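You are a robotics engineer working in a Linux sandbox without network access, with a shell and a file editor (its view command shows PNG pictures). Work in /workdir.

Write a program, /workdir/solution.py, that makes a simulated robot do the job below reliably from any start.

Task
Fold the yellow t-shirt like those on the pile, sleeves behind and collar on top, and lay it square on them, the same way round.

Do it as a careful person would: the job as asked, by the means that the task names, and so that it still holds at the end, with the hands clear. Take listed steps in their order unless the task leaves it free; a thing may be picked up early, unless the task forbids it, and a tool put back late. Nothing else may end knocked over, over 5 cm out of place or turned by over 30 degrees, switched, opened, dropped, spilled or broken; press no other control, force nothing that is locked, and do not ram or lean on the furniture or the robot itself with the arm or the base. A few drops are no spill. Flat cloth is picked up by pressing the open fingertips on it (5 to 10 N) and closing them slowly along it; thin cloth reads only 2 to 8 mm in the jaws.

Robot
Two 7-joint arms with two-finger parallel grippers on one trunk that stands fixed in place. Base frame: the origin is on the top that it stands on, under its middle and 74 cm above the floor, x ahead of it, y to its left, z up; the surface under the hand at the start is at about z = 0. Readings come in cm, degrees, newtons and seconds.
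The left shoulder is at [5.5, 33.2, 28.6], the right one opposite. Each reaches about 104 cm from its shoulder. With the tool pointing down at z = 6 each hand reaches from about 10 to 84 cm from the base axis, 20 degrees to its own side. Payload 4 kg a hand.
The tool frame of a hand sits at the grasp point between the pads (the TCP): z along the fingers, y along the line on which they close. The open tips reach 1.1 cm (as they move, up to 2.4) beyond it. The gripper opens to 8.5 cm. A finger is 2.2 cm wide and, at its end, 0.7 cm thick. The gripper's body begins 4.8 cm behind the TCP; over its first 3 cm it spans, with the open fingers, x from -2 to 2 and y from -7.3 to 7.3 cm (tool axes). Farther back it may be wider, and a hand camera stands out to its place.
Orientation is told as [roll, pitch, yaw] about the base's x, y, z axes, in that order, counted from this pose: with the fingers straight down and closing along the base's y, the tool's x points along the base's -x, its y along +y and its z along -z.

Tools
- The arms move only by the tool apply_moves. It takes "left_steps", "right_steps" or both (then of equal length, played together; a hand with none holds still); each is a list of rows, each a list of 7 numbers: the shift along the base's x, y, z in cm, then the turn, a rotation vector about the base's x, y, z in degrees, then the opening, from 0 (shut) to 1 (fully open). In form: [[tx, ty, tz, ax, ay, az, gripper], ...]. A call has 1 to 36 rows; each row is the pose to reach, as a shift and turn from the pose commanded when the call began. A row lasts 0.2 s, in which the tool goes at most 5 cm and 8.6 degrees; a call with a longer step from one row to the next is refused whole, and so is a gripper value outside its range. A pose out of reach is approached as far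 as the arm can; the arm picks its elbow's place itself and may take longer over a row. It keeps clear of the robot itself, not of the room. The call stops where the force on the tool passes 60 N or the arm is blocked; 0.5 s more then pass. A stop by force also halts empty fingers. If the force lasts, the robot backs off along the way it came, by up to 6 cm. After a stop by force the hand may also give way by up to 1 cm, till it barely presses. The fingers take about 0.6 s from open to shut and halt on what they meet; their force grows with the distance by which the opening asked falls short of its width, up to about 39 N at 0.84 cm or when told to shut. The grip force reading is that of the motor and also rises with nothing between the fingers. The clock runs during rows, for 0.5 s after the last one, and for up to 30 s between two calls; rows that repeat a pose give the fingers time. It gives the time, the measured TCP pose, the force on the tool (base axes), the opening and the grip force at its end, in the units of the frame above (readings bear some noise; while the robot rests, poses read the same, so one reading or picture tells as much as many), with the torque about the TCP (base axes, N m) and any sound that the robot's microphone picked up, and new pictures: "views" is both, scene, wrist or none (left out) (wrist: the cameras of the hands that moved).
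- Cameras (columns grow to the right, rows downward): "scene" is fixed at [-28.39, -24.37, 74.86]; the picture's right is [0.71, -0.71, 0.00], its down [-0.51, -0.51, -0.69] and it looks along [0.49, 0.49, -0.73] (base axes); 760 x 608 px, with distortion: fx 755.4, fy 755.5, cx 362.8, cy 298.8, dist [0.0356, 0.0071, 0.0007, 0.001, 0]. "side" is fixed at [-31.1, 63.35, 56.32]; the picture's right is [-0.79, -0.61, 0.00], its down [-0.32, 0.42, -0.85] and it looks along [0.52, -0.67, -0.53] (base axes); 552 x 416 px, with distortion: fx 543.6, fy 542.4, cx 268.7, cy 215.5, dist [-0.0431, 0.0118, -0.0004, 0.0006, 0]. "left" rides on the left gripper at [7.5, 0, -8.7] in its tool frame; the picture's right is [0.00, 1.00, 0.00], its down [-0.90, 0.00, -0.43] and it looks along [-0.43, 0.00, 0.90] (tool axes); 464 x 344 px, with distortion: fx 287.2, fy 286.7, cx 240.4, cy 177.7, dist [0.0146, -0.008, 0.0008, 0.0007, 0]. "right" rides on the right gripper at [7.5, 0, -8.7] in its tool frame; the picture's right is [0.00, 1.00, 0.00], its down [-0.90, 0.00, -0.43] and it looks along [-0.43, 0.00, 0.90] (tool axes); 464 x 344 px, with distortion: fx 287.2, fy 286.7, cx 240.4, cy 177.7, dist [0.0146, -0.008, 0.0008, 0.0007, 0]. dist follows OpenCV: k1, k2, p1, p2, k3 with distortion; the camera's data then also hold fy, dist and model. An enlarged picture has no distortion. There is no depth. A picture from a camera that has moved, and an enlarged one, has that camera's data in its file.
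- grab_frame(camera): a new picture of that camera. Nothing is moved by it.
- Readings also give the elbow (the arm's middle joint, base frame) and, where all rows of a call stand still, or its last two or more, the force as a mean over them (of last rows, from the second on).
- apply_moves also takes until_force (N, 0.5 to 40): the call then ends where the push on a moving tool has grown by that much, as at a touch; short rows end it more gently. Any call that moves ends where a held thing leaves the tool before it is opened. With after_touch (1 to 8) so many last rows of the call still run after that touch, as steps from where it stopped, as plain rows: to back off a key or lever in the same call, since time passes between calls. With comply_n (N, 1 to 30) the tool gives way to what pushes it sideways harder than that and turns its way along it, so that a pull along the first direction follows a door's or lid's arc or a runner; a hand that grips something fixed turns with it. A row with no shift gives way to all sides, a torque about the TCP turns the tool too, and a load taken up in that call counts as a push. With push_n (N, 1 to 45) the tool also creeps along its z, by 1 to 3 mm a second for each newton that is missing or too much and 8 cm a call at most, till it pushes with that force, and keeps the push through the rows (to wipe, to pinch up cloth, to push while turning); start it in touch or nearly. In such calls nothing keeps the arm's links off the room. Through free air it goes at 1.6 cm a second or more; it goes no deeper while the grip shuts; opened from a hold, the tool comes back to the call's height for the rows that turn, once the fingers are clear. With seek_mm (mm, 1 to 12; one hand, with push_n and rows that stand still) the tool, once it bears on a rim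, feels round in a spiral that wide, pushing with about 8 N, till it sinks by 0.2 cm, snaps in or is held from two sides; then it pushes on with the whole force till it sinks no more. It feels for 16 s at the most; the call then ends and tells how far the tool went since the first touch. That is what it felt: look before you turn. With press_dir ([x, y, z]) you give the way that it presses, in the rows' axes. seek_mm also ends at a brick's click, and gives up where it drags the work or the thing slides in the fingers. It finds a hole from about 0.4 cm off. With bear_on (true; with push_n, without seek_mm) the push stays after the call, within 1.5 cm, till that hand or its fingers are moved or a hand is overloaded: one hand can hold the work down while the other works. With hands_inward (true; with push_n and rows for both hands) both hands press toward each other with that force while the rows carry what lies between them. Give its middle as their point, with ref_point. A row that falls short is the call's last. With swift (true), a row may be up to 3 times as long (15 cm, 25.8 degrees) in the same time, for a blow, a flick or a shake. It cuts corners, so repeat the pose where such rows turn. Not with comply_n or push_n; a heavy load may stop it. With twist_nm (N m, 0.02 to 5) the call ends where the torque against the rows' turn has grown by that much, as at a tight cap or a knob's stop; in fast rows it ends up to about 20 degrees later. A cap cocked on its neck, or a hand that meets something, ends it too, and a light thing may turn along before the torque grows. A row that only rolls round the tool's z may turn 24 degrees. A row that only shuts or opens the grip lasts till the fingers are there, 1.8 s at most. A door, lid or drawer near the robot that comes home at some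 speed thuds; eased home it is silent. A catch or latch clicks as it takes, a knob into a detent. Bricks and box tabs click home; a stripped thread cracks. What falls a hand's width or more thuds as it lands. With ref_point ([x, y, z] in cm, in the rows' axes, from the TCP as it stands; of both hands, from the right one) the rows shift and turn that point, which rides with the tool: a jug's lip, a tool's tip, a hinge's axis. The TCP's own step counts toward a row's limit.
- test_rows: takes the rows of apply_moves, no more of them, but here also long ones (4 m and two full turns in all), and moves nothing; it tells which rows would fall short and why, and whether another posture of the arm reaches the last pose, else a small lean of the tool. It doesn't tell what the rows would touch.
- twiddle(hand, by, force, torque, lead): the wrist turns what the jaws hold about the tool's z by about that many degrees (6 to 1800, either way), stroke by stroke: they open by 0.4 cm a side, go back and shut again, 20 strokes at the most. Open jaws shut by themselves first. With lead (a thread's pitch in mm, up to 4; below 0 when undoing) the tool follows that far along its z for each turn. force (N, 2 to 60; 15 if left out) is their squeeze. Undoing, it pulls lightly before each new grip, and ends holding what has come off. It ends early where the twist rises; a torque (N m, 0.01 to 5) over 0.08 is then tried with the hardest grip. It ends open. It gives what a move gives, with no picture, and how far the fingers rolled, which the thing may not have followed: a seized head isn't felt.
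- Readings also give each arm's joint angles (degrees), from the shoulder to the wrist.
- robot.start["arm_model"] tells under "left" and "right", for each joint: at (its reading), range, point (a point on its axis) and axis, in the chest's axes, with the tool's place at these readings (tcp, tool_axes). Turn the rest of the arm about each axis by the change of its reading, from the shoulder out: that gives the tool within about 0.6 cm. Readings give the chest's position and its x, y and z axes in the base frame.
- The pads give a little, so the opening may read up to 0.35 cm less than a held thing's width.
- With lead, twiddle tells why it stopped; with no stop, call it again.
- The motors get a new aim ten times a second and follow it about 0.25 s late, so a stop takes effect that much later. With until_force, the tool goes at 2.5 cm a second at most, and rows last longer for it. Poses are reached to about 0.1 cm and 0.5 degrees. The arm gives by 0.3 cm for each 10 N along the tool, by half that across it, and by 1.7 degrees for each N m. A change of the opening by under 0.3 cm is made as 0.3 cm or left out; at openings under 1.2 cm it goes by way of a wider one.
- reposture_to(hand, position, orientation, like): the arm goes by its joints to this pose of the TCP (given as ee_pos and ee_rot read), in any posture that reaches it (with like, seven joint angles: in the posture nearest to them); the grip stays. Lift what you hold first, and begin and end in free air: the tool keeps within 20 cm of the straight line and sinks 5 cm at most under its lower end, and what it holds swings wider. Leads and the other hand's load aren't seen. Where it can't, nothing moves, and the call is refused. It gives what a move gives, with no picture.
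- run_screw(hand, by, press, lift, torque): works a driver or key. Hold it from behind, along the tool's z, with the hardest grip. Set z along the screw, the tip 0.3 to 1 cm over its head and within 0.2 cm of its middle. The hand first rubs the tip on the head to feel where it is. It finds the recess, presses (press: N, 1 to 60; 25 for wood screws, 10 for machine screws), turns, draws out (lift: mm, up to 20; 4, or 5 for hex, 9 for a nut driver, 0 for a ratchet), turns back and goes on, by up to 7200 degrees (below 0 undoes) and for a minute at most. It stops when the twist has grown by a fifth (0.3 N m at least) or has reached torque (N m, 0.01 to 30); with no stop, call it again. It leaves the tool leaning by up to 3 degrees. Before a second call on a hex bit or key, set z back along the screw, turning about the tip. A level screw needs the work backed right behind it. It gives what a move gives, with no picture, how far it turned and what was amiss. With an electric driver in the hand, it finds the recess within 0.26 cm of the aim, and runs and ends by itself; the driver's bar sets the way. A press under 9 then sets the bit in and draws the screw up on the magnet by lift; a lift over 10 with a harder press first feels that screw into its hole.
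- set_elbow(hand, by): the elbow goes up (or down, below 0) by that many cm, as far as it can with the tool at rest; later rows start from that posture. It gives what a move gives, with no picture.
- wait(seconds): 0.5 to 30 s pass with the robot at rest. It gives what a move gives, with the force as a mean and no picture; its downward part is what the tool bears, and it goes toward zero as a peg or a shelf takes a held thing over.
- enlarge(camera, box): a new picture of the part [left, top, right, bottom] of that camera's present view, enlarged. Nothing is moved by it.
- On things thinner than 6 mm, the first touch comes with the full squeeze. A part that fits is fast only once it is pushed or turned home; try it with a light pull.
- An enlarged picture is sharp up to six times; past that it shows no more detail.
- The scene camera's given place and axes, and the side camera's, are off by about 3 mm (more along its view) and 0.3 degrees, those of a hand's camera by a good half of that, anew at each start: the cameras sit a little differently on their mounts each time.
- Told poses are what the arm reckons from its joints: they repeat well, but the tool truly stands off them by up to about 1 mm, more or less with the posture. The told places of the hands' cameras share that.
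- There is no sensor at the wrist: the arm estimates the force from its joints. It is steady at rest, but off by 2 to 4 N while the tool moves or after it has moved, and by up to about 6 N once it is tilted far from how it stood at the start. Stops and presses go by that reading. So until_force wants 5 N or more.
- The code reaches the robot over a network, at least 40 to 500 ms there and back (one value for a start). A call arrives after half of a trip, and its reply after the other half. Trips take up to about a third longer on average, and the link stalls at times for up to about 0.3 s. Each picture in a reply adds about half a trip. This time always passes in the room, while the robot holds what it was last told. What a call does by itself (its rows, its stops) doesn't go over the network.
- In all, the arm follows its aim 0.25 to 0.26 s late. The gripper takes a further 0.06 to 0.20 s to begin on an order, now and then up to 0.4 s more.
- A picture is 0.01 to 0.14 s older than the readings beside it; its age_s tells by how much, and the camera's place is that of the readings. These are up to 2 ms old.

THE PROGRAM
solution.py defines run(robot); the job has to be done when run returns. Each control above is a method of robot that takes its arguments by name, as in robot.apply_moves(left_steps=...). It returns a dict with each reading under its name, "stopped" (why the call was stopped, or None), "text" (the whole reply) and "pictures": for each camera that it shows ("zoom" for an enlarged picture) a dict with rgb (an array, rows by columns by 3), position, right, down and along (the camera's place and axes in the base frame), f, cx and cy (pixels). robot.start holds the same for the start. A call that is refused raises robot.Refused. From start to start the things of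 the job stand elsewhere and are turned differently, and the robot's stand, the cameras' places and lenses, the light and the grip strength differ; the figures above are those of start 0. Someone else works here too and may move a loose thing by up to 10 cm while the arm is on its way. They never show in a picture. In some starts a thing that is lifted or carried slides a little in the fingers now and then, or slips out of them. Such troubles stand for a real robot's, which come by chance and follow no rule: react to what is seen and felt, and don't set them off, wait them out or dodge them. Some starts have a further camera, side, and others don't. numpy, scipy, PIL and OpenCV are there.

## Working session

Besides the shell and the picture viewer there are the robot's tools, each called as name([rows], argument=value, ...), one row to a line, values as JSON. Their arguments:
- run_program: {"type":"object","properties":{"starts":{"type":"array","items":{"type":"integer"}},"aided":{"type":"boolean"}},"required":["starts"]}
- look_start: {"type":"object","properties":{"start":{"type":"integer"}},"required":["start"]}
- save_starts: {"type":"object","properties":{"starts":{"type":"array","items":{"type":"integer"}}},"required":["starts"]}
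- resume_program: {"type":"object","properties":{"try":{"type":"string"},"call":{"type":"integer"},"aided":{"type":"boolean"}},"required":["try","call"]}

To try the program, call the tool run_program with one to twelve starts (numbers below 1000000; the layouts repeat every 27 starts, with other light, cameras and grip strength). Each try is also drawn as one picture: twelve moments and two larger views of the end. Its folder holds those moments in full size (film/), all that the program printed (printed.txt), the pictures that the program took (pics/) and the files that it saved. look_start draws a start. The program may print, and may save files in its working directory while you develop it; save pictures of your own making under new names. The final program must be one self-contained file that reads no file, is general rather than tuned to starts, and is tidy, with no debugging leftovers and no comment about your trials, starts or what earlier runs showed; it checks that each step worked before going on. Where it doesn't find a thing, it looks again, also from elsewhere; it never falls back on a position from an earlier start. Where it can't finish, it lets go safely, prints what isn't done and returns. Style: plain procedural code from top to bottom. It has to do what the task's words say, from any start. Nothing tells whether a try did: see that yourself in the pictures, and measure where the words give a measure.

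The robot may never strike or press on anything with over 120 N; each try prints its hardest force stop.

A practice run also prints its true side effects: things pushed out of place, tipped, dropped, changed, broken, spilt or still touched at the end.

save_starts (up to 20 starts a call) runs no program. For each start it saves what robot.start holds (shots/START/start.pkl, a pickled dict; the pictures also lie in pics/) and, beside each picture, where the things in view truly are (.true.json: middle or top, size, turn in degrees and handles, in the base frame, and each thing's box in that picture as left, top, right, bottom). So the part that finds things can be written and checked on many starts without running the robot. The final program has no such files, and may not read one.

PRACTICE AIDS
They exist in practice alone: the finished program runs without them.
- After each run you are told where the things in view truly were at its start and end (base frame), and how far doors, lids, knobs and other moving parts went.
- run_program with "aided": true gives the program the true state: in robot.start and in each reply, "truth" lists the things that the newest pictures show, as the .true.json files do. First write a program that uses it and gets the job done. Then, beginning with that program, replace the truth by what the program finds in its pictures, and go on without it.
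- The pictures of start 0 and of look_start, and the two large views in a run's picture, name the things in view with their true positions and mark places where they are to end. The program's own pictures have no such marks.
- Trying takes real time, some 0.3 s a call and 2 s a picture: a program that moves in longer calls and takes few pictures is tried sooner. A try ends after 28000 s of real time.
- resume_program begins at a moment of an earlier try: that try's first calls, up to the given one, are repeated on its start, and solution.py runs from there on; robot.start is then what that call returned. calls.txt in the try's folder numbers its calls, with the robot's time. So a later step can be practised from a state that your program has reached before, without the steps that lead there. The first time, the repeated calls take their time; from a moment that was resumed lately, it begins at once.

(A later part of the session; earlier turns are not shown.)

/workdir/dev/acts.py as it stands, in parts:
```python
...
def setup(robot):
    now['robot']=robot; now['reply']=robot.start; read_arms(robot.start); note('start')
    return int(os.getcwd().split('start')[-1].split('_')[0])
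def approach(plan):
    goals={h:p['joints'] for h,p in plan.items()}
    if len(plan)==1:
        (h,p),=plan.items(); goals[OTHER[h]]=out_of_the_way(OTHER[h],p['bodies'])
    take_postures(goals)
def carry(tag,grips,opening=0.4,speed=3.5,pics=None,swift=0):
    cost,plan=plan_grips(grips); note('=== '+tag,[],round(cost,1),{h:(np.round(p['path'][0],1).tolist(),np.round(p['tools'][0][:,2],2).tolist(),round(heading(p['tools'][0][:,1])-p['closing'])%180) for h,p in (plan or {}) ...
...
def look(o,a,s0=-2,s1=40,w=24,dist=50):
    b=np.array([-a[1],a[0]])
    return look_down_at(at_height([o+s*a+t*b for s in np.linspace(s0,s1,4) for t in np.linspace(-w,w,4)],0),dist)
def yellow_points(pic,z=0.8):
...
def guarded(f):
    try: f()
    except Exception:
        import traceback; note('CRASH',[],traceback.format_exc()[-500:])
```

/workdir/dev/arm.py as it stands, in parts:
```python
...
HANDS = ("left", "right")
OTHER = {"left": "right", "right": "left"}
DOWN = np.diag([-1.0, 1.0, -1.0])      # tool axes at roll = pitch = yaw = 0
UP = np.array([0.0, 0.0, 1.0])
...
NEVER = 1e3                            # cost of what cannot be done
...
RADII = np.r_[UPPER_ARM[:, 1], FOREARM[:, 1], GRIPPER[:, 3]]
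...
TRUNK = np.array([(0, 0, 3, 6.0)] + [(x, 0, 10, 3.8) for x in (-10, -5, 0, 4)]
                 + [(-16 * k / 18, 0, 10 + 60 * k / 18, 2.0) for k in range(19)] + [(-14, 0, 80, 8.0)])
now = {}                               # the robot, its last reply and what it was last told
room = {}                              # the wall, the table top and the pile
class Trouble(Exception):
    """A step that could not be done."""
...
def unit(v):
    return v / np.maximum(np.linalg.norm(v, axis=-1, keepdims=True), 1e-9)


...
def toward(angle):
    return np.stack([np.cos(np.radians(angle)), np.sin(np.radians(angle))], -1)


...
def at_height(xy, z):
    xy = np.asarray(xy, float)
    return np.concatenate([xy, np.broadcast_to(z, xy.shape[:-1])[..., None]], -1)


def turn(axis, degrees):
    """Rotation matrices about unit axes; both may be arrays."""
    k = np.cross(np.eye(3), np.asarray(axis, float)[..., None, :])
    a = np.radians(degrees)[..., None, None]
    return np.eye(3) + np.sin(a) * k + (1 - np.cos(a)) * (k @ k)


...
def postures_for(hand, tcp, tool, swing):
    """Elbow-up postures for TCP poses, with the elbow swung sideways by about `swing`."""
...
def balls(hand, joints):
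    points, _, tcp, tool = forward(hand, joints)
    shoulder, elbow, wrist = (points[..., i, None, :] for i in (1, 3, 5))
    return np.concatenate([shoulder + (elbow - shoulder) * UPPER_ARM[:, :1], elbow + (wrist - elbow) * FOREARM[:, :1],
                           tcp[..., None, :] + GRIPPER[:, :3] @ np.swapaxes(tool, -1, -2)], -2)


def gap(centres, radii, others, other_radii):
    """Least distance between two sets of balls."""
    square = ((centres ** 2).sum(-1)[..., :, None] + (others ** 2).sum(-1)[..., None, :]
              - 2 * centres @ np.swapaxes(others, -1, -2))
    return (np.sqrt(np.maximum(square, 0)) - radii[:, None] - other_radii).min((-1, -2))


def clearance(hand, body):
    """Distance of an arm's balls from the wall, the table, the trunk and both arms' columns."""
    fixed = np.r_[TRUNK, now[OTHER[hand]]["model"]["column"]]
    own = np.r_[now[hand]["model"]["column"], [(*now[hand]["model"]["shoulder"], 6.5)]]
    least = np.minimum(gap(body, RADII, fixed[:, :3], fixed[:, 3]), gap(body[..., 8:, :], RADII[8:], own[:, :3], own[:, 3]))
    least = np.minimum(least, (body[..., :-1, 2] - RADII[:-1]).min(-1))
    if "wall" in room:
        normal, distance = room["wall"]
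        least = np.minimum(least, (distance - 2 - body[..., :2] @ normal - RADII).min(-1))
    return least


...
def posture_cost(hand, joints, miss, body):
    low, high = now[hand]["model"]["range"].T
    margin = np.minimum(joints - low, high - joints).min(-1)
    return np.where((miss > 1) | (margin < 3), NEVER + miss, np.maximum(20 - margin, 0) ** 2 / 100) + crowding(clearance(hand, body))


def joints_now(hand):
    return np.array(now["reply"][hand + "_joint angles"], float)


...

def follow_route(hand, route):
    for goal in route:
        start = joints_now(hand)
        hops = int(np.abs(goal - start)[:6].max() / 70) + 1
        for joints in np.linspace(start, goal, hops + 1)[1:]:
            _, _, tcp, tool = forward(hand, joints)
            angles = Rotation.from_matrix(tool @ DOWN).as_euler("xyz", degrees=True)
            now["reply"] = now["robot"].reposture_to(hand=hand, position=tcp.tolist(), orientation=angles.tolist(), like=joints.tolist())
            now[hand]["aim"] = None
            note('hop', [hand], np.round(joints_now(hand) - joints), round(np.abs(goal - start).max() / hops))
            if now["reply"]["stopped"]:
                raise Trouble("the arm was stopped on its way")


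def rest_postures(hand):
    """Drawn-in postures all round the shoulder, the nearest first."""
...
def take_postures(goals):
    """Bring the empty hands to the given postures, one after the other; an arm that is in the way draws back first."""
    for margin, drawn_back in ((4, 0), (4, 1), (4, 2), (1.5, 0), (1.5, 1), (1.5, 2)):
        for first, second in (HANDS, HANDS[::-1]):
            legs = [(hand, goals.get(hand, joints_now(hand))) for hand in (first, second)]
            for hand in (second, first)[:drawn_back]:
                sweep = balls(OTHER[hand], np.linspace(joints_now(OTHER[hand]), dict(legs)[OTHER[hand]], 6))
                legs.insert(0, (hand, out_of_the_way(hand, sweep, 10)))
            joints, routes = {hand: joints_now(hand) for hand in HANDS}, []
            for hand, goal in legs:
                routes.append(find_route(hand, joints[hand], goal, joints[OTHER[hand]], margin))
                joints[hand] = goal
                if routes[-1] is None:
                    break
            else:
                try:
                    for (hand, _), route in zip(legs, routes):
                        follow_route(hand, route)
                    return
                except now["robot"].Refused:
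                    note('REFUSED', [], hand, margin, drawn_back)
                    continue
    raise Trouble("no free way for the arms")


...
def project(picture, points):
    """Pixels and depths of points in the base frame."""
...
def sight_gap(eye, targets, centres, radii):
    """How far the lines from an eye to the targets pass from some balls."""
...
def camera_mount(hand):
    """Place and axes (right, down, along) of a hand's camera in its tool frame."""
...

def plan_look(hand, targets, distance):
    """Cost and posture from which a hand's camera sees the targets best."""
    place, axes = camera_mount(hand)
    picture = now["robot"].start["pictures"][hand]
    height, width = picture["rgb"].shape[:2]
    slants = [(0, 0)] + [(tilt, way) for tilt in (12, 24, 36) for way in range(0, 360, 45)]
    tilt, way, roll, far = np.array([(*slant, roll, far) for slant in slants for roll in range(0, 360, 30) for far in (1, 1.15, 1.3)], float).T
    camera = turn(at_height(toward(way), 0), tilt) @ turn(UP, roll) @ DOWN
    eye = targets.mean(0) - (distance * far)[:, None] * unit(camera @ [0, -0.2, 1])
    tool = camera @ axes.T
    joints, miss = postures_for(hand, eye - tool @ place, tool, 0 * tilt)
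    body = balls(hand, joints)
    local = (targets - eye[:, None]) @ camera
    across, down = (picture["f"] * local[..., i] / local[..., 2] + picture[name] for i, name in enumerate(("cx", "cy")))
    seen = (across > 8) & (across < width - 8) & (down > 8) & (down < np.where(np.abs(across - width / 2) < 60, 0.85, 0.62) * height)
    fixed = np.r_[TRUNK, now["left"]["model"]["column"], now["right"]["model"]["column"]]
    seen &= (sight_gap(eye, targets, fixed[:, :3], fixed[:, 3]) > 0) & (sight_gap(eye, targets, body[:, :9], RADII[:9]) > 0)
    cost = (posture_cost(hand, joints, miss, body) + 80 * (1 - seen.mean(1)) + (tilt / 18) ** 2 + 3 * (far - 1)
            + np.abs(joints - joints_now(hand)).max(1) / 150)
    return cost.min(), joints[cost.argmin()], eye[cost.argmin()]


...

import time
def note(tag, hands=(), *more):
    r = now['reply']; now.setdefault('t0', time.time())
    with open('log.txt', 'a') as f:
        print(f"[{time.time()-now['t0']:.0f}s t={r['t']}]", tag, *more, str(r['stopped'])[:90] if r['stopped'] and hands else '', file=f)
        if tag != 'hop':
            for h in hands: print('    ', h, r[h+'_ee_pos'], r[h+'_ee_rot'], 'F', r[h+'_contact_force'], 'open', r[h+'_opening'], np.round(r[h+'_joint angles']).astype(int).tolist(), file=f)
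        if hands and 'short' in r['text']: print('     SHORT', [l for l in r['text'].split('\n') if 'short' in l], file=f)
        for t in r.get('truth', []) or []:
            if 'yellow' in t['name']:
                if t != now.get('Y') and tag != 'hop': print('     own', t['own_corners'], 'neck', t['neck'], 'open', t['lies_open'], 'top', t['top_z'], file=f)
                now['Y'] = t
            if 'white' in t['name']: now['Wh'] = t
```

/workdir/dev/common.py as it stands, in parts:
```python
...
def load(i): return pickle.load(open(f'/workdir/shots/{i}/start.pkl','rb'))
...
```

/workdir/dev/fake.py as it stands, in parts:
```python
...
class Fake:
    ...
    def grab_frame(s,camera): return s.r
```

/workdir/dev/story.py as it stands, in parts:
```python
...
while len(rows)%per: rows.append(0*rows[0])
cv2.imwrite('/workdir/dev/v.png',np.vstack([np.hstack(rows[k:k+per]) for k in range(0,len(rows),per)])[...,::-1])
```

```bash
cd /workdir; python - <<'E'
s=open('dev/arm.py').read()
s=s.replace('''    if "wall" in room:
        normal, distance = room["wall"]
        least = np.minimum(least, (distance - 2 - body[..., :2] @ normal - RADII).min(-1))
    return least
''','''    normals, distances = room["walls"]
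    return np.minimum(least, (distances - 2 - body[..., :2] @ normals.T - RADII[:, None]).min((-1, -2)))
''')
s=s.replace('''"""Distance of an arm's balls from the wall, the table''','''"""Distance of an arm's balls from the walls, the table''')
a=s.index('def plan_look'); b=s.index('import time\n')
s=s[:a]+'''def in_frame(picture, pixels, on_hand):
    """Which pixels lie inside a picture and, for a hand's camera, clear of the open fingers."""
    height, width = picture["rgb"].shape[:2]
    across, down = pixels[..., 0], pixels[..., 1]
    lowest = np.where(np.abs(across - picture["cx"]) < 70, 0.85, 0.6) if on_hand else 0.99
    return (across > 4) & (across < width - 4) & (down > 4) & (down < lowest * height)


def plan_look(hand, targets, distance, upright):
    """Cost, posture and eye point from which a hand's camera sees the targets best."""
    place, axes = camera_mount(hand)
    picture = now["robot"].start["pictures"][hand]
    slants = [(0, 0)] + [(tilt, way) for tilt in (12, 24, 36, 48) for way in range(0, 360, 45)]
    tilt, way, roll, far = np.array([(*slant, roll, far) for slant in slants for roll in range(0, 360, 30) for far in (1, 1.15, 1.3)], float).T
    camera = turn(at_height(toward(way), 0), tilt) @ turn(UP, roll) @ DOWN
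    eye = targets.mean(0) - (distance * far)[:, None] * unit(camera @ [0, -0.2, 1])
    tool = camera @ axes.T
    joints, miss = postures_for(hand, eye - tool @ place, tool, 0 * tilt)
    body = balls(hand, joints)
    local = (targets - eye[:, None]) @ camera
    seen = in_frame(picture, picture["f"] * local[..., :2] / np.maximum(local[..., 2:], 1) + (picture["cx"], picture["cy"]), True)
    fixed = np.r_[TRUNK, now["left"]["model"]["column"], now["right"]["model"]["column"]]
    seen &= (sight_gap(eye, targets, fixed[:, :3], fixed[:, 3]) > 0) & (sight_gap(eye, targets, body[:, :9], RADII[:9]) > 0)
    cost = (posture_cost(hand, joints, miss, body) + 80 * (1 - seen.mean(1)) + upright * (tilt / 18) ** 2 + 3 * (far - 1)
            + np.abs(joints - joints_now(hand)).max(1) / 150)
    return cost.min(), joints[cost.argmin()], eye[cost.argmin()]


def look_at(targets, distance, upright=1.0, hands=HANDS):
    """Bring one hand's camera over the targets, with the other arm out of the view, and take its picture."""
    plans = {hand: plan_look(hand, targets, distance, upright) for hand in hands}
    for hand in sorted(hands, key=lambda hand: plans[hand][0]):
        cost, joints, eye = plans[hand]
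        other = OTHER[hand]
        rests = np.r_[[joints_now(other)], rest_postures(other)]
        bodies = balls(other, rests)
        spare = np.minimum(sight_gap(eye, targets, bodies, RADII).min(1), gap(bodies, RADII, balls(hand, joints), RADII) - 3)
        pick = np.minimum(spare, 3).argmax()
        if cost < NEVER and take_postures({hand: joints, other: rests[pick]} if pick else {hand: joints}):
            note('look', [], hand, round(cost, 1))
            return seen_by(hand, now["robot"].grab_frame(camera=hand))
    raise Trouble("no place to look from")


def seen_by(camera, reply):
    """A camera's picture, with a mask of the pixels that the robot itself doesn't cover."""
    picture = dict(reply["pictures"][camera])
    rows, columns = np.indices(picture["rgb"].shape[:2])
    clear = in_frame(picture, np.stack([columns, rows], -1), camera in HANDS).astype(np.uint8)
    parts = [TRUNK]
    for hand in HANDS:
        body = np.c_[balls(hand, joints_now(hand)), RADII][:9 if hand == camera else None]
        parts += [now[hand]["model"]["column"], body, (body[1:] + body[:-1]) / 2]
    parts = np.concatenate(parts)
    for pixel, depth, radius in zip(*project(picture, parts[:, :3]), parts[:, 3]):
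        if depth > radius + 3 and tuple(pixel) != (-10, -10):
            cv2.circle(clear, tuple(pixel.astype(int).tolist()), int(picture["f"] * (radius + 0.5) / (depth - radius / 2)), 0, -1)
    picture["clear"] = clear
    return picture


'''+s[b:]
s=s.replace('''                        follow_route(hand, route)
                    return
''','''                        follow_route(hand, route)
                    return True
''').replace('''    raise Trouble("no free way for the arms")
''','''    return False
''').replace('''an arm that is in the way draws back first."""''','''an arm in the way draws back first. Tells whether it could."""''')
open('dev/arm.py','w').write(s)
s=open('dev/acts.py').read()
s=s.replace("    take_postures(goals)\n","    if not take_postures(goals): raise Trouble('no way')\n").replace('look_down_at','look_at')
open('dev/acts.py','w').write(s)
E
cat > dev/walls.py <<'E'
WALL={**{i:(45,44) for i in (0,1,3,8,14,16,17,21,24,2,4,6,9,11,12,13,15,20,26)},**{i:(0,59) for i in(5,7,10,19,25)},18:(180,50),22:(180,39.5),23:(180,53)}
PILE={18:(-21,28),22:(-21,28),23:(-21,28)}
E
cat > solution.py <<'E'
import sys,pickle; sys.path.insert(0,'/workdir/dev')
from acts import *; from walls import *
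def ring(c,r,z=0): return at_height(np.array(c)+np.r_[[(0,0)],r*toward(np.arange(0,360,45))],z)
def main(robot,i=None):
    i=setup(robot)%27; P=[seen_by(c,robot.start) for c in robot.start['pictures']]
    body=np.concatenate([TRUNK]+[np.r_[np.c_[balls(h,joints_now(h)),RADII],now[h]['model']['column']] for h in HANDS])
    n=toward(np.arange(0,360,22.5)); room['walls']=(n,(body[:,:2]@n.T+body[:,3:]).max(0)+6)
    note('true gap',[],round(WALL[i][1]-(body[:,:2]@toward(WALL[i][0])+body[:,3]).max(),1))
    for way in (45,315,225,135):
        T=at_height([r*toward(way+d) for r in (15,30,45,60) for d in (-40,-20,0,20,40)],0)
        try: P.append(look_at(T,66,0.1))
        except Trouble as e: note('FAIL',[],way,e)
    room['walls']=(toward(WALL[i][0])[None],np.array([WALL[i][1]]))
    Q=[look_at(ring(now['Y']['centre'][:2],14),38),look_at(ring(now['Wh']['centre'][:2] if 'Wh' in now else PILE[i],15,3),36)]
    pickle.dump((P,Q,now['Y'],now.get('Wh')),open('views.pkl','wb'))
def run(robot): guarded(lambda:main(robot))
E
cat > /tmp/tf3.py <<'E'
import sys,time,os; sys.path.insert(0,'/workdir/dev'); sys.path.insert(0,'/workdir')
from fake import *; import solution,arm
for i in map(int,sys.argv[1:]):
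    os.makedirs(f'/tmp/f_start{i}',exist_ok=True); os.chdir(f'/tmp/f_start{i}'); open('log.txt','w'); arm.now.clear(); arm.room.clear()
    solution.run(Fake(i)); print(i,[l.strip()[:60] for l in open('log.txt') if 'look' in l or 'FAIL' in l or 'gap' in l or 'CRASH' in l or 'Error' in l])
E
export OMP_NUM_THREADS=1; python /tmp/tf3.py 0 2 5 18 22 23 12 20 25
```

```text
0 ['[0s t=0.0] true gap 1.1', '[0s t=4.0] look right 10.7', '[0s t=16.0] look left 10.1', '[1s t=26.0] look left 1.5', '[1s t=34.0] look right 0.4', '[1s t=40.0] look right 9.6', '[1s t=44.0] look left 0.7']
2 ['[0s t=0.0] true gap 7.9', '[0s t=4.0] look right 9.0', '[0s t=8.0] look left 10.5', '[1s t=14.0] look left 0.6', '[1s t=22.0] look right 1.1', '[1s t=30.0] look left 9.3', '[1s t=34.0] look left 0.6']
5 ['[0s t=0.0] true gap 12.5', '[0s t=6.0] look right 10.8', '[0s t=8.0] look left 8.8', '[1s t=18.0] look left 0.7', '[1s t=28.0] look right 0.5', '[1s t=32.0] look right 0.2', '[1s t=36.0] look left 0.6']
18 ['[0s t=0.0] true gap 28.0', '[0s t=6.0] look right 6.0', '[0s t=10.0] look left 10.5', '[1s t=16.0] look left 0.6', '[1s t=24.0] look right 1.1', '[1s t=26.0] look right 0.6', '[1s t=28.0] look right 0.8']
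22 ['[0s t=0.0] true gap 17.5', '[0s t=4.0] look right 9.0', '[0s t=8.0] look left 10.5', '[1s t=12.0] look left 0.6', '[1s t=18.0] look right 1.1', '[1s t=22.0] look left 9.0', '[1s t=26.0] look right 0.7']
23 ['[0s t=0.0] true gap 31.0', '[0s t=4.0] look right 9.0', '[0s t=8.0] look left 10.5', '[1s t=14.0] look left 0.6', '[1s t=26.0] look right 1.1', '[1s t=34.0] look left 10.0', '[1s t=38.0] look left 0.8']
12 ['[0s t=0.0] true gap 6.3', '[0s t=6.0] look right 9.2', '[0s t=10.0] look left 10.6', '[1s t=14.0] look left 0.6', '[1s t=24.0] look right 0.3', '[1s t=28.0] look left 9.0', '[1s t=30.0] look left 0.8']
20 ['[0s t=0.0] true gap 1.4', '[0s t=2.0] look right 9.2', '[0s t=8.0] look left 10.9', '[1s t=12.0] look left 0.6', '[1s t=20.0] look right 1.1', '[1s t=24.0] look right 8.5', '[1s t=28.0] look left 0.7']
25 ['[0s t=0.0] true gap 9.7', '[0s t=6.0] look right 10.8', '[0s t=8.0] look left 8.7', '[1s t=16.0] look left 0.6', '[1s t=26.0] look right 1.1', '[1s t=30.0] look right 0.3', '[1s t=34.0] look left 0.6']
```

```bash
cd /workdir; sed -i 's/max(0)+6)/max(0)+4)/' solution.py; export OMP_NUM_THREADS=1; python /tmp/tf3.py 0 20 18 | cut -c1-250
```

```text
0 ['[0s t=0.0] true gap 1.1', '[0s t=4.0] look right 11.5', '[1s t=4.0] FAIL 315 no place to look from', '[2s t=4.0] FAIL 225 no place to look from', '[3s t=4.0] FAIL 135 no place to look from', '[3s t=12.0] look right 9.4', '[4s t=22.0] look right 0
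20 ['[0s t=0.0] true gap 1.4', '[0s t=2.0] look right 10.3', '[0s t=8.0] look left 11.6', '[0s t=12.0] look left 1.5', '[1s t=20.0] look right 1.8', '[1s t=24.0] look right 8.5', '[1s t=28.0] look left 0.7']
18 ['[0s t=0.0] true gap 28.0', '[0s t=6.0] look right 7.8', '[0s t=10.0] look left 11.2', '[0s t=16.0] look left 1.5', '[1s t=22.0] look right 1.5', '[1s t=28.0] look left 0.3', '[1s t=32.0] look left 0.7']
```

run_program(starts=[27,28,29,30,31,34,39,45,47,49,50,52], aided=true)

```text
start 27: the program ran to its end; ended at 70 s after 26 calls; force stops 0; side effects: none; picture: runs/013_start27/film.png
truly, at the start (base frame, cm): yellow t-shirt middle [-14.4, 10.9, 2.3], its own corners (two of the hem, then the upper outer ends) [[-19.4, 3.3, 0.2], [-10.3, 4.0, 1.5], [-4.3, 8.4, 1.1], [-23.9, 15.8, 0.1]], the middle of its top edge [-4.3, 16.0, 1.4], 24% lying open; folded white t-shirt middle [24.2, -2.7, 3.0], turned -53.0 degrees; folded teal t-shirt middle [24.3, -2.1, 1.0], turned -55.0 degrees
truly, at the end (base frame, cm): yellow t-shirt middle [-14.4, 10.9, 2.3], its own corners (two of the hem, then the upper outer ends) [[-19.4, 3.3, 0.2], [-10.3, 4.0, 1.5], [-4.3, 8.4, 1.1], [-23.9, 15.8, 0.1]], the middle of its top edge [-4.3, 16.0, 1.4], 24% lying open; folded white t-shirt middle [24.2, -2.7, 3.0], turned -53.0 degrees; folded teal t-shirt middle [24.3, -2.1, 1.0], turned -55.0 degrees

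start 28: the program ran to its end; ended at 105 s after 35 calls; force stops 0; side effects: none; picture: runs/013_start28/film.png
truly, at the start (base frame, cm): yellow t-shirt middle [-18.1, 10.8, 2.3], its own corners (two of the hem, then the upper outer ends) [[-22.9, 3.1, 0.2], [-13.8, 4.0, 1.5], [-7.9, 8.7, 1.1], [-27.8, 15.4, 0.1]], the middle of its top edge [-8.2, 16.2, 1.4], 24% lying open; folded white t-shirt middle [22.4, -3.3, 3.0], turned -63.0 degrees; folded teal t-shirt middle [22.4, -2.9, 1.0], turned -66.0 degrees
truly, at the end (base frame, cm): yellow t-shirt middle [-18.1, 10.8, 2.3], its own corners (two of the hem, then the upper outer ends) [[-22.9, 3.1, 0.2], [-13.8, 4.0, 1.5], [-7.9, 8.7, 1.1], [-27.8, 15.4, 0.1]], the middle of its top edge [-8.2, 16.2, 1.4], 24% lying open; folded white t-shirt middle [22.4, -3.3, 3.0], turned -63.0 degrees; folded teal t-shirt middle [22.4, -2.9, 1.0], turned -66.0 degrees

start 29: the program ran to its end; ended at 59 s after 22 calls; force stops 0; side effects: none; picture: runs/013_start29/film.png
truly, at the start (base frame, cm): yellow t-shirt middle [12.6, -12.8, 2.3], its own corners (two of the hem, then the upper outer ends) [[6.7, -19.7, 0.2], [15.9, -20.2, 1.5], [22.4, -16.4, 1.1], [3.7, -6.8, 0.1]], the middle of its top edge [23.1, -8.9, 1.4], 24% lying open; folded white t-shirt middle [41.9, -21.6, 3.0], turned -34.0 degrees; folded teal t-shirt middle [41.5, -20.6, 1.0], turned -37.0 degrees
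truly, at the end (base frame, cm): yellow t-shirt middle [12.6, -12.8, 2.3], its own corners (two of the hem, then the upper outer ends) [[6.7, -19.7, 0.2], [15.9, -20.2, 1.5], [22.4, -16.4, 1.1], [3.7, -6.8, 0.1]], the middle of its top edge [23.1, -8.9, 1.4], 24% lying open; folded white t-shirt middle [41.9, -21.6, 3.0], turned -34.0 degrees; folded teal t-shirt middle [41.5, -20.6, 1.0], turned -37.0 degrees

start 30: the program ran to its end; ended at 68 s after 27 calls; force stops 0; side effects: none; picture: runs/013_start30/film.png
truly, at the start (base frame, cm): yellow t-shirt middle [-14.7, 13.8, 2.3], its own corners (two of the hem, then the upper outer ends) [[-20.4, 6.7, 0.2], [-11.2, 6.5, 1.5], [-4.8, 10.4, 1.1], [-23.7, 19.6, 0.1]], the middle of its top edge [-4.2, 17.9, 1.4], 24% lying open; folded white t-shirt middle [22.4, -3.6, 3.0], turned -65.0 degrees; folded teal t-shirt middle [22.4, -3.2, 1.0], turned -68.0 degrees
truly, at the end (base frame, cm): yellow t-shirt middle [-14.7, 13.8, 2.3], its own corners (two of the hem, then the upper outer ends) [[-20.4, 6.7, 0.2], [-11.2, 6.5, 1.5], [-4.8, 10.4, 1.1], [-23.7, 19.6, 0.1]], the middle of its top edge [-4.2, 17.9, 1.4], 24% lying open; folded white t-shirt middle [22.4, -3.6, 3.0], turned -65.0 degrees; folded teal t-shirt middle [22.4, -3.2, 1.0], turned -68.0 degrees

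start 31: the program ran to its end; ended at 76 s after 22 calls; force stops 0; side effects: none; picture: runs/013_start31/film.png
truly, at the start (base frame, cm): yellow t-shirt middle [10.9, -12.7, 2.3], its own corners (two of the hem, then the upper outer ends) [[5.4, -20.0, 0.2], [14.5, -19.9, 1.5], [20.8, -15.8, 1.1], [1.7, -7.2, 0.1]], the middle of its top edge [21.2, -8.3, 1.4], 24% lying open; folded white t-shirt middle [43.1, -23.8, 3.0], turned -11.0 degrees; folded teal t-shirt middle [42.8, -23.5, 1.0], turned -13.0 degrees
truly, at the end (base frame, cm): yellow t-shirt middle [10.9, -12.7, 2.3], its own corners (two of the hem, then the upper outer ends) [[5.4, -20.0, 0.2], [14.5, -19.9, 1.5], [20.8, -15.8, 1.1], [1.7, -7.2, 0.1]], the middle of its top edge [21.2, -8.3, 1.4], 24% lying open; folded white t-shirt middle [43.1, -23.8, 3.0], turned -11.0 degrees; folded teal t-shirt middle [42.8, -23.5, 1.0], turned -13.0 degrees

start 34: the program ran to its end; ended at 63 s after 23 calls; force stops 0; side effects: none; picture: runs/013_start34/film.png
truly, at the start (base frame, cm): yellow t-shirt middle [13.1, 14.3, 2.3], its own corners (two of the hem, then the upper outer ends) [[4.1, 13.2, 0.2], [10.5, 6.7, 1.5], [17.9, 5.1, 1.1], [10.5, 24.7, 0.1]], the middle of its top edge [23.5, 10.0, 1.4], 24% lying open; folded white t-shirt middle [28.7, -22.3, 3.0], turned -103.0 degrees; folded teal t-shirt middle [29.1, -21.9, 1.0], turned -106.0 degrees
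truly, at the end (base frame, cm): yellow t-shirt middle [13.1, 14.3, 2.3], its own corners (two of the hem, then the upper outer ends) [[4.1, 13.2, 0.2], [10.5, 6.7, 1.5], [17.9, 5.1, 1.1], [10.5, 24.7, 0.1]], the middle of its top edge [23.5, 10.0, 1.4], 24% lying open; folded white t-shirt middle [28.7, -22.3, 3.0], turned -103.0 degrees; folded teal t-shirt middle [29.1, -21.9, 1.0], turned -106.0 degrees

start 39: the program ran to its end; ended at 57 s after 20 calls; force stops 0; side effects: none; picture: runs/013_start39/film.png
truly, at the start (base frame, cm): yellow t-shirt middle [12.7, -13.3, 2.3], its own corners (two of the hem, then the upper outer ends) [[7.2, -20.6, 0.2], [16.3, -20.5, 1.5], [22.6, -16.4, 1.1], [3.4, -7.9, 0.1]], the middle of its top edge [23.0, -8.9, 1.4], 24% lying open; folded white t-shirt middle [36.6, -18.2, 3.0], turned -77.0 degrees; folded teal t-shirt middle [36.4, -17.8, 1.0], turned -80.0 degrees
truly, at the end (base frame, cm): yellow t-shirt middle [12.7, -13.3, 2.3], its own corners (two of the hem, then the upper outer ends) [[7.2, -20.6, 0.2], [16.3, -20.5, 1.5], [22.6, -16.4, 1.1], [3.4, -7.9, 0.1]], the middle of its top edge [23.0, -8.9, 1.4], 24% lying open; folded white t-shirt middle [36.6, -18.2, 3.0], turned -77.0 degrees; folded teal t-shirt middle [36.4, -17.8, 1.0], turned -80.0 degrees

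start 45: the program ran to its end; ended at 54 s after 21 calls; force stops 0; side effects: none; picture: runs/013_start45/film.png
truly, at the start (base frame, cm): yellow t-shirt middle [-7.0, -15.1, 2.3], its own corners (two of the hem, then the upper outer ends) [[2.1, -14.6, 0.2], [-3.8, -7.7, 1.5], [-11.0, -5.5, 1.1], [-5.2, -25.7, 0.1]], the middle of its top edge [-17.0, -10.0, 1.4], 24% lying open
truly, at the end (base frame, cm): yellow t-shirt middle [-7.0, -15.1, 2.3], its own corners (two of the hem, then the upper outer ends) [[2.1, -14.6, 0.2], [-3.8, -7.7, 1.5], [-11.0, -5.5, 1.1], [-5.2, -25.7, 0.1]], the middle of its top edge [-17.0, -10.0, 1.4], 24% lying open; folded white t-shirt middle [-18.7, 25.5, 3.0], turned 90.0 degrees; folded teal t-shirt middle [-19.3, 25.0, 1.0], turned 88.0 degrees

start 47: the program ran to its end; ended at 65 s after 19 calls; force stops 0; side effects: none; picture: runs/013_start47/film.png
truly, at the start (base frame, cm): yellow t-shirt middle [6.8, -14.3, 2.3], its own corners (two of the hem, then the upper outer ends) [[2.3, -22.2, 0.2], [11.4, -20.9, 1.5], [17.0, -16.0, 1.1], [-3.1, -10.1, 0.1]], the middle of its top edge [16.4, -8.5, 1.4], 24% lying open; folded white t-shirt middle [43.9, -24.0, 3.0], turned -65.0 degrees; folded teal t-shirt middle [44.0, -23.6, 1.0], turned -68.0 degrees
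truly, at the end (base frame, cm): yellow t-shirt middle [6.8, -14.3, 2.3], its own corners (two of the hem, then the upper outer ends) [[2.3, -22.2, 0.2], [11.4, -20.9, 1.5], [17.0, -16.0, 1.1], [-3.1, -10.1, 0.1]], the middle of its top edge [16.4, -8.5, 1.4], 24% lying open; folded white t-shirt middle [43.9, -24.0, 3.0], turned -65.0 degrees; folded teal t-shirt middle [44.0, -23.6, 1.0], turned -68.0 degrees

start 49: the program ran to its end; ended at 84 s after 26 calls; force stops 0; side effects: none; picture: runs/013_start49/film.png
truly, at the start (base frame, cm): yellow t-shirt middle [13.5, -12.7, 2.3], its own corners (two of the hem, then the upper outer ends) [[22.0, -9.5, 0.2], [14.2, -4.6, 1.5], [6.7, -4.8, 1.1], [18.4, -22.2, 0.1]], the middle of its top edge [2.4, -10.9, 1.4], 24% lying open
truly, at the end (base frame, cm): yellow t-shirt middle [13.5, -12.7, 2.3], its own corners (two of the hem, then the upper outer ends) [[22.0, -9.5, 0.2], [14.2, -4.6, 1.5], [6.7, -4.8, 1.1], [18.4, -22.2, 0.1]], the middle of its top edge [2.4, -10.9, 1.4], 24% lying open; folded white t-shirt middle [-11.2, 23.0, 3.0], turned 88.0 degrees; folded teal t-shirt middle [-11.8, 22.5, 1.0], turned 86.0 degrees

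start 50: the program ran to its end; ended at 69 s after 25 calls; force stops 0; side effects: none; picture: runs/013_start50/film.png
truly, at the start (base frame, cm): yellow t-shirt middle [-10.7, -12.5, 2.3], its own corners (two of the hem, then the upper outer ends) [[-1.7, -11.5, 0.2], [-8.0, -4.9, 1.5], [-15.3, -3.2, 1.1], [-8.2, -23.0, 0.1]], the middle of its top edge [-21.0, -8.1, 1.4], 24% lying open
truly, at the end (base frame, cm): yellow t-shirt middle [-10.7, -12.5, 2.3], its own corners (two of the hem, then the upper outer ends) [[-1.7, -11.5, 0.2], [-8.0, -4.9, 1.5], [-15.3, -3.2, 1.1], [-8.2, -23.0, 0.1]], the middle of its top edge [-21.0, -8.1, 1.4], 24% lying open; folded white t-shirt middle [-21.5, 13.6, 3.0], turned 111.0 degrees; folded teal t-shirt middle [-21.8, 12.6, 1.0], turned 108.0 degrees

start 52: the program ran to its end; ended at 61 s after 21 calls; force stops 0; side effects: none; picture: runs/013_start52/film.png
truly, at the start (base frame, cm): yellow t-shirt middle [14.9, 12.3, 2.3], its own corners (two of the hem, then the upper outer ends) [[5.9, 11.0, 0.2], [12.5, 4.6, 1.5], [19.8, 3.1, 1.1], [12.1, 22.7, 0.1]], the middle of its top edge [25.4, 8.2, 1.4], 24% lying open; folded white t-shirt middle [30.9, -21.8, 3.0], turned -51.0 degrees; folded teal t-shirt middle [30.8, -21.6, 1.0], turned -54.0 degrees
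truly, at the end (base frame, cm): yellow t-shirt middle [14.9, 12.3, 2.3], its own corners (two of the hem, then the upper outer ends) [[5.9, 11.0, 0.2], [12.5, 4.6, 1.5], [19.8, 3.1, 1.1], [12.1, 22.7, 0.1]], the middle of its top edge [25.4, 8.2, 1.4], 24% lying open; folded white t-shirt middle [30.9, -21.8, 3.0], turned -51.0 degrees; folded teal t-shirt middle [30.8, -21.6, 1.0], turned -54.0 degrees
```

```bash
cd /workdir; grep -h -E "FAIL|CRASH|REFUSED" runs/013_*/log.txt | cut -c1-100; cat > /tmp/m1.py <<'E'
import sys,glob,pickle,re; sys.path.insert(0,'/workdir/dev')
from arm import *
def top(p,c,half,res,z):
    g=np.arange(half,-half,-res); X,Y=np.meshgrid(g+c[0],g+c[1],indexing='ij'); uv=project(p,np.stack([X,Y,0*X+z],-1))[0].astype(np.float32)
    return cv2.remap(p['rgb'],uv[...,0],uv[...,1],cv2.INTER_LINEAR),cv2.remap(p['clear'],uv[...,0],uv[...,1],cv2.INTER_NEAREST)>0
rows=[]
for s in sys.argv[1:]:
    P,Q,Y,W=pickle.load(open(f'/workdir/runs/013_start{s}/views.pkl','rb'))
    H=[p for p in P if p['rgb'].shape[0]==344][2:]
    r=[]
    for p in H[:4]:
        o,m=top(p,(0,0),90,0.6,0); r.append((o*np.where(m,1,0.45)[...,None]).astype(np.uint8))
    r+=[0*r[0]]*(4-len(r))
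    o,m=top(Q[0],Y['centre'],15,0.1,1.5)
    for k,c in enumerate(Y['own_corners']+[Y['neck']]): cv2.putText(o,str(k+1),(int(150-(c[1]-Y['centre'][1])*10)-4,int(150-(c[0]-Y['centre'][0])*10)+4),0,0.45,(255,0,0),1)
    r+=[o,top(Q[1],W['centre'],15,0.1,4.1)[0]]; rows.append(np.hstack(r))
cv2.imwrite('/workdir/dev/v.png',np.vstack(rows)[...,::-1])
E
python /tmp/m1.py 28 39 34 45
```

```text
[95s t=70.8] REFUSED left 4 0 
```

View /workdir/dev/v.png

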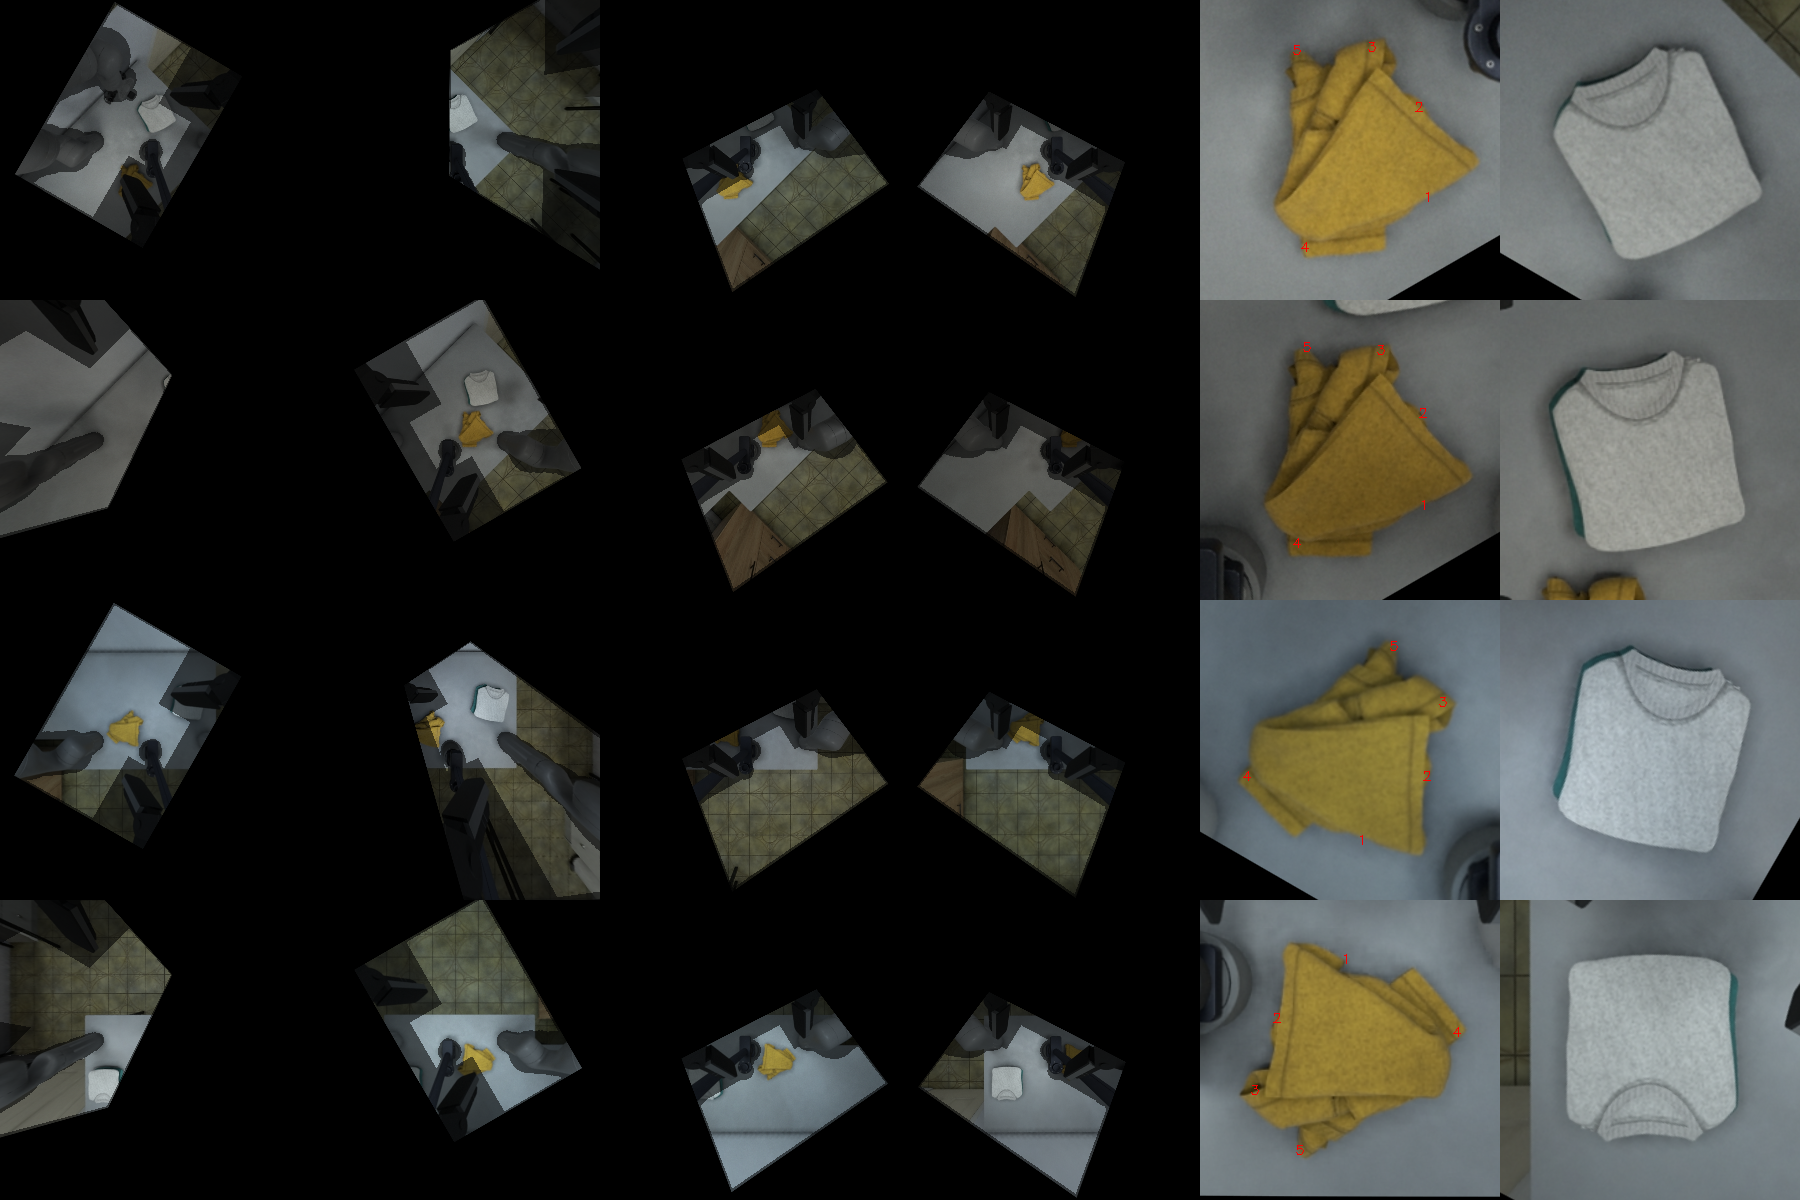

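```bash
cd /tmp/f_start5; cat > /tmp/c1.py <<'E'
import sys,glob,re; sys.path.insert(0,'/workdir/dev')
from fake import *; from acts import *
rb=Fake(5); setup(rb)
for f in sorted(glob.glob('/workdir/runs/01*/log.txt')):
    L=open(f).read().split('\n'); step=''
    for k,l in enumerate(L):
        if '===' in l: step=l.split('=== ')[1].split(' {')[0]
        if 'SHORT' in l:
            h='left' if '["left' in l or "['left" in l else 'right'; Q={}
            for m in L[k-2:k]:
                g=re.match(r'\s+(left|right) (\[.*?\]) .* (\[[-\d, ]+\])$',m)
                if g: Q[g[1]]=np.array(eval(g[3]),float); pos=g[2] if g[1]==h else locals().get('pos')
            b=balls(h,Q[h]); M=now[h]['model']; own=np.r_[M['column'],[(*M['shoulder'],6.5)]]
            print(f[14:26],step,h,Q[h].astype(int).tolist(),'trunk %.1f own %.1f upper %.1f'%(gap(b,RADII,TRUNK[:,:3],TRUNK[:,3]),gap(b[8:],RADII[8:],own[:,:3],own[:,3]),gap(b[10:],RADII[10:],b[:3],RADII[:3])),'other %.1f'%gap(b,RADII,balls(OTHER[h],Q[OTHER[h]]),RADII) if len(Q)>1 else '',l.split('row')[-1][:60])
print(now['left']['model']['range'].tolist())
E
python /tmp/c1.py
```

```text
010_start113 side 0.7 left [36, 42, -3, 90, 2, 49, 154] trunk 26.2 own 36.7 upper 29.7   2: the arm would meet the other arm; short by 1.0 cm and 0.
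010_start113 side 0.7 left [36, 42, -3, 90, 2, 49, 154] trunk 26.2 own 36.7 upper 29.7   1: the arm would meet the other arm; short by 1.9 cm and 0.
010_start113 side 1.3 left [4, 20, 2, 128, 0, 43, 10] trunk 26.2 own 17.3 upper 16.8   5: the arm would meet the other arm; short by 0.5 cm and 0.
010_start221 transfer 1.2 right [84, 37, -1, 71, 0, 72, -8] trunk 14.7 own 44.6 upper 34.9   8: the arm would meet the other arm; short by 1.5 cm and 0.
010_start302 transfer 1.5 left [41, 25, 1, 77, 3, 72, 48] trunk 26.2 own 39.7 upper 32.8   17: the arm would meet the other arm; short by 2.3 cm and 5
010_start302 transfer 1.5 left [41, 25, 1, 76, 3, 72, 47] trunk 26.2 own 40.3 upper 33.2   2: the arm would meet the other arm; short by 1.6 cm and 0.
010_start5/l transfer 1.2 right [80, 41, -1, 62, 1, 77, -10] trunk 15.7 own 47.7 upper 36.3   8: the arm would meet the other arm; short by 0.4 cm and 0.
010_start5/l transfer 1.2 right [80, 41, -1, 62, 1, 77, -10] trunk 15.7 own 47.7 upper 36.3   2: the arm would meet the other arm; short by 1.7 cm and 0.
010_start86/ transfer 2.2 left [39, 15, 1, 95, 7, 51, 45] trunk 25.6 own 37.2 upper 31.9   15: the arm would meet the other arm; short by 1.8 cm and 3
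010_start86/ transfer 2.2 left [39, 15, 1, 95, 7, 51, 45] trunk 25.6 own 37.2 upper 31.9   2: the arm would meet the other arm; short by 2.0 cm and 0.
011_start113 hem 5.6 left [32, 14, -7, 131, -4, 77, -119] trunk 23.0 own 0.6 upper 0.3 other 10.2  15: the arm would meet the robot's body; short by 0.7 cm an
011_start5/l hem 6.2 left [56, 14, 22, 130, -7, 83, -112] trunk 22.6 own 0.5 upper 0.1 other 10.0  15: the arm would meet the robot's body; short by 0.7 cm an
012_start113 lay 6.0 left [-23, 46, 7, 136, -8, 43, 8] trunk 26.1 own 0.9 upper 11.2 other 25.0  3: the arm would meet the robot's body; short by 0.3 cm and
012_start140 lay 6.0 left [-23, 45, 7, 136, -8, 43, 7] trunk 26.1 own 1.3 upper 11.2 other 25.4  25: the arm would meet the robot's body; short by 0.5 cm an
012_start167 lay 6.0 left [-23, 46, 6, 135, -7, 43, 6] trunk 26.1 own 1.6 upper 11.9 other 25.8  4: the arm would meet the robot's body; short by 2.3 cm and
012_start194 lay 6.0 left [-23, 46, 6, 136, -8, 43, 7] trunk 26.1 own 0.9 upper 11.2 other 25.8  4: the arm would meet the robot's body; short by 2.2 cm and
012_start221 lay 6.0 left [-23, 46, 6, 136, -8, 43, 7] trunk 26.1 own 0.9 upper 11.2 other 25.8  4: the arm would meet the robot's body; short by 2.2 cm and
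012_start248 lay 6.0 left [-23, 46, 6, 136, -7, 43, 7] trunk 26.1 own 0.8 upper 11.1 other 25.8  4: the arm would meet the robot's body; short by 2.3 cm and
012_start275 lay 6.0 left [-23, 45, 6, 136, -8, 43, 7] trunk 26.1 own 1.3 upper 11.2 other 25.4  25: the arm would meet the robot's body; short by 0.4 cm an
012_start275 lay 6.0 left [-23, 46, 6, 136, -8, 43, 7] trunk 26.1 own 0.9 upper 11.2 other 25.8  4: the arm would meet the robot's body; short by 2.3 cm and
012_start302 lay 6.1 left [-23, 46, 6, 136, -8, 43, 7] trunk 26.1 own 0.9 upper 11.2 other 25.8  4: the arm would meet the robot's body; short by 2.2 cm and
012_start32/ lay 6.1 left [-23, 45, 6, 135, -8, 43, 7] trunk 26.1 own 2.1 upper 11.9 other 25.6  25: the arm would meet the robot's body; short by 0.5 cm an
012_start5/l lay 6.0 left [-24, 46, 6, 135, -7, 43, 7] trunk 26.1 own 1.6 upper 11.9 other 25.8  4: the arm would meet the robot's body; short by 2.2 cm and
012_start59/ lay 6.1 left [-23, 46, 6, 135, -7, 43, 6] trunk 26.1 own 1.6 upper 11.9 other 25.2  3: the arm would meet the robot's body; short by 0.3 cm and
012_start59/ hem 6.6 left [74, 13, 41, 130, -8, 87, 69] trunk 19.0 own -0.4 upper -1.0 other 8.7  15: the arm would meet the robot's body; short by 0.9 cm an
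012_start86/ lay 6.0 left [-23, 46, 6, 136, -8, 43, 7] trunk 26.1 own 0.9 upper 11.2 other 26.1  4: the arm would meet the robot's body; short by 2.2 cm and
[[-175.0, 175.0], [-126.0, 126.0], [-175.0, 175.0], [2.0, 145.0], [-175.0, 175.0], [-117.0, 117.0], [-175.0, 175.0]]
```

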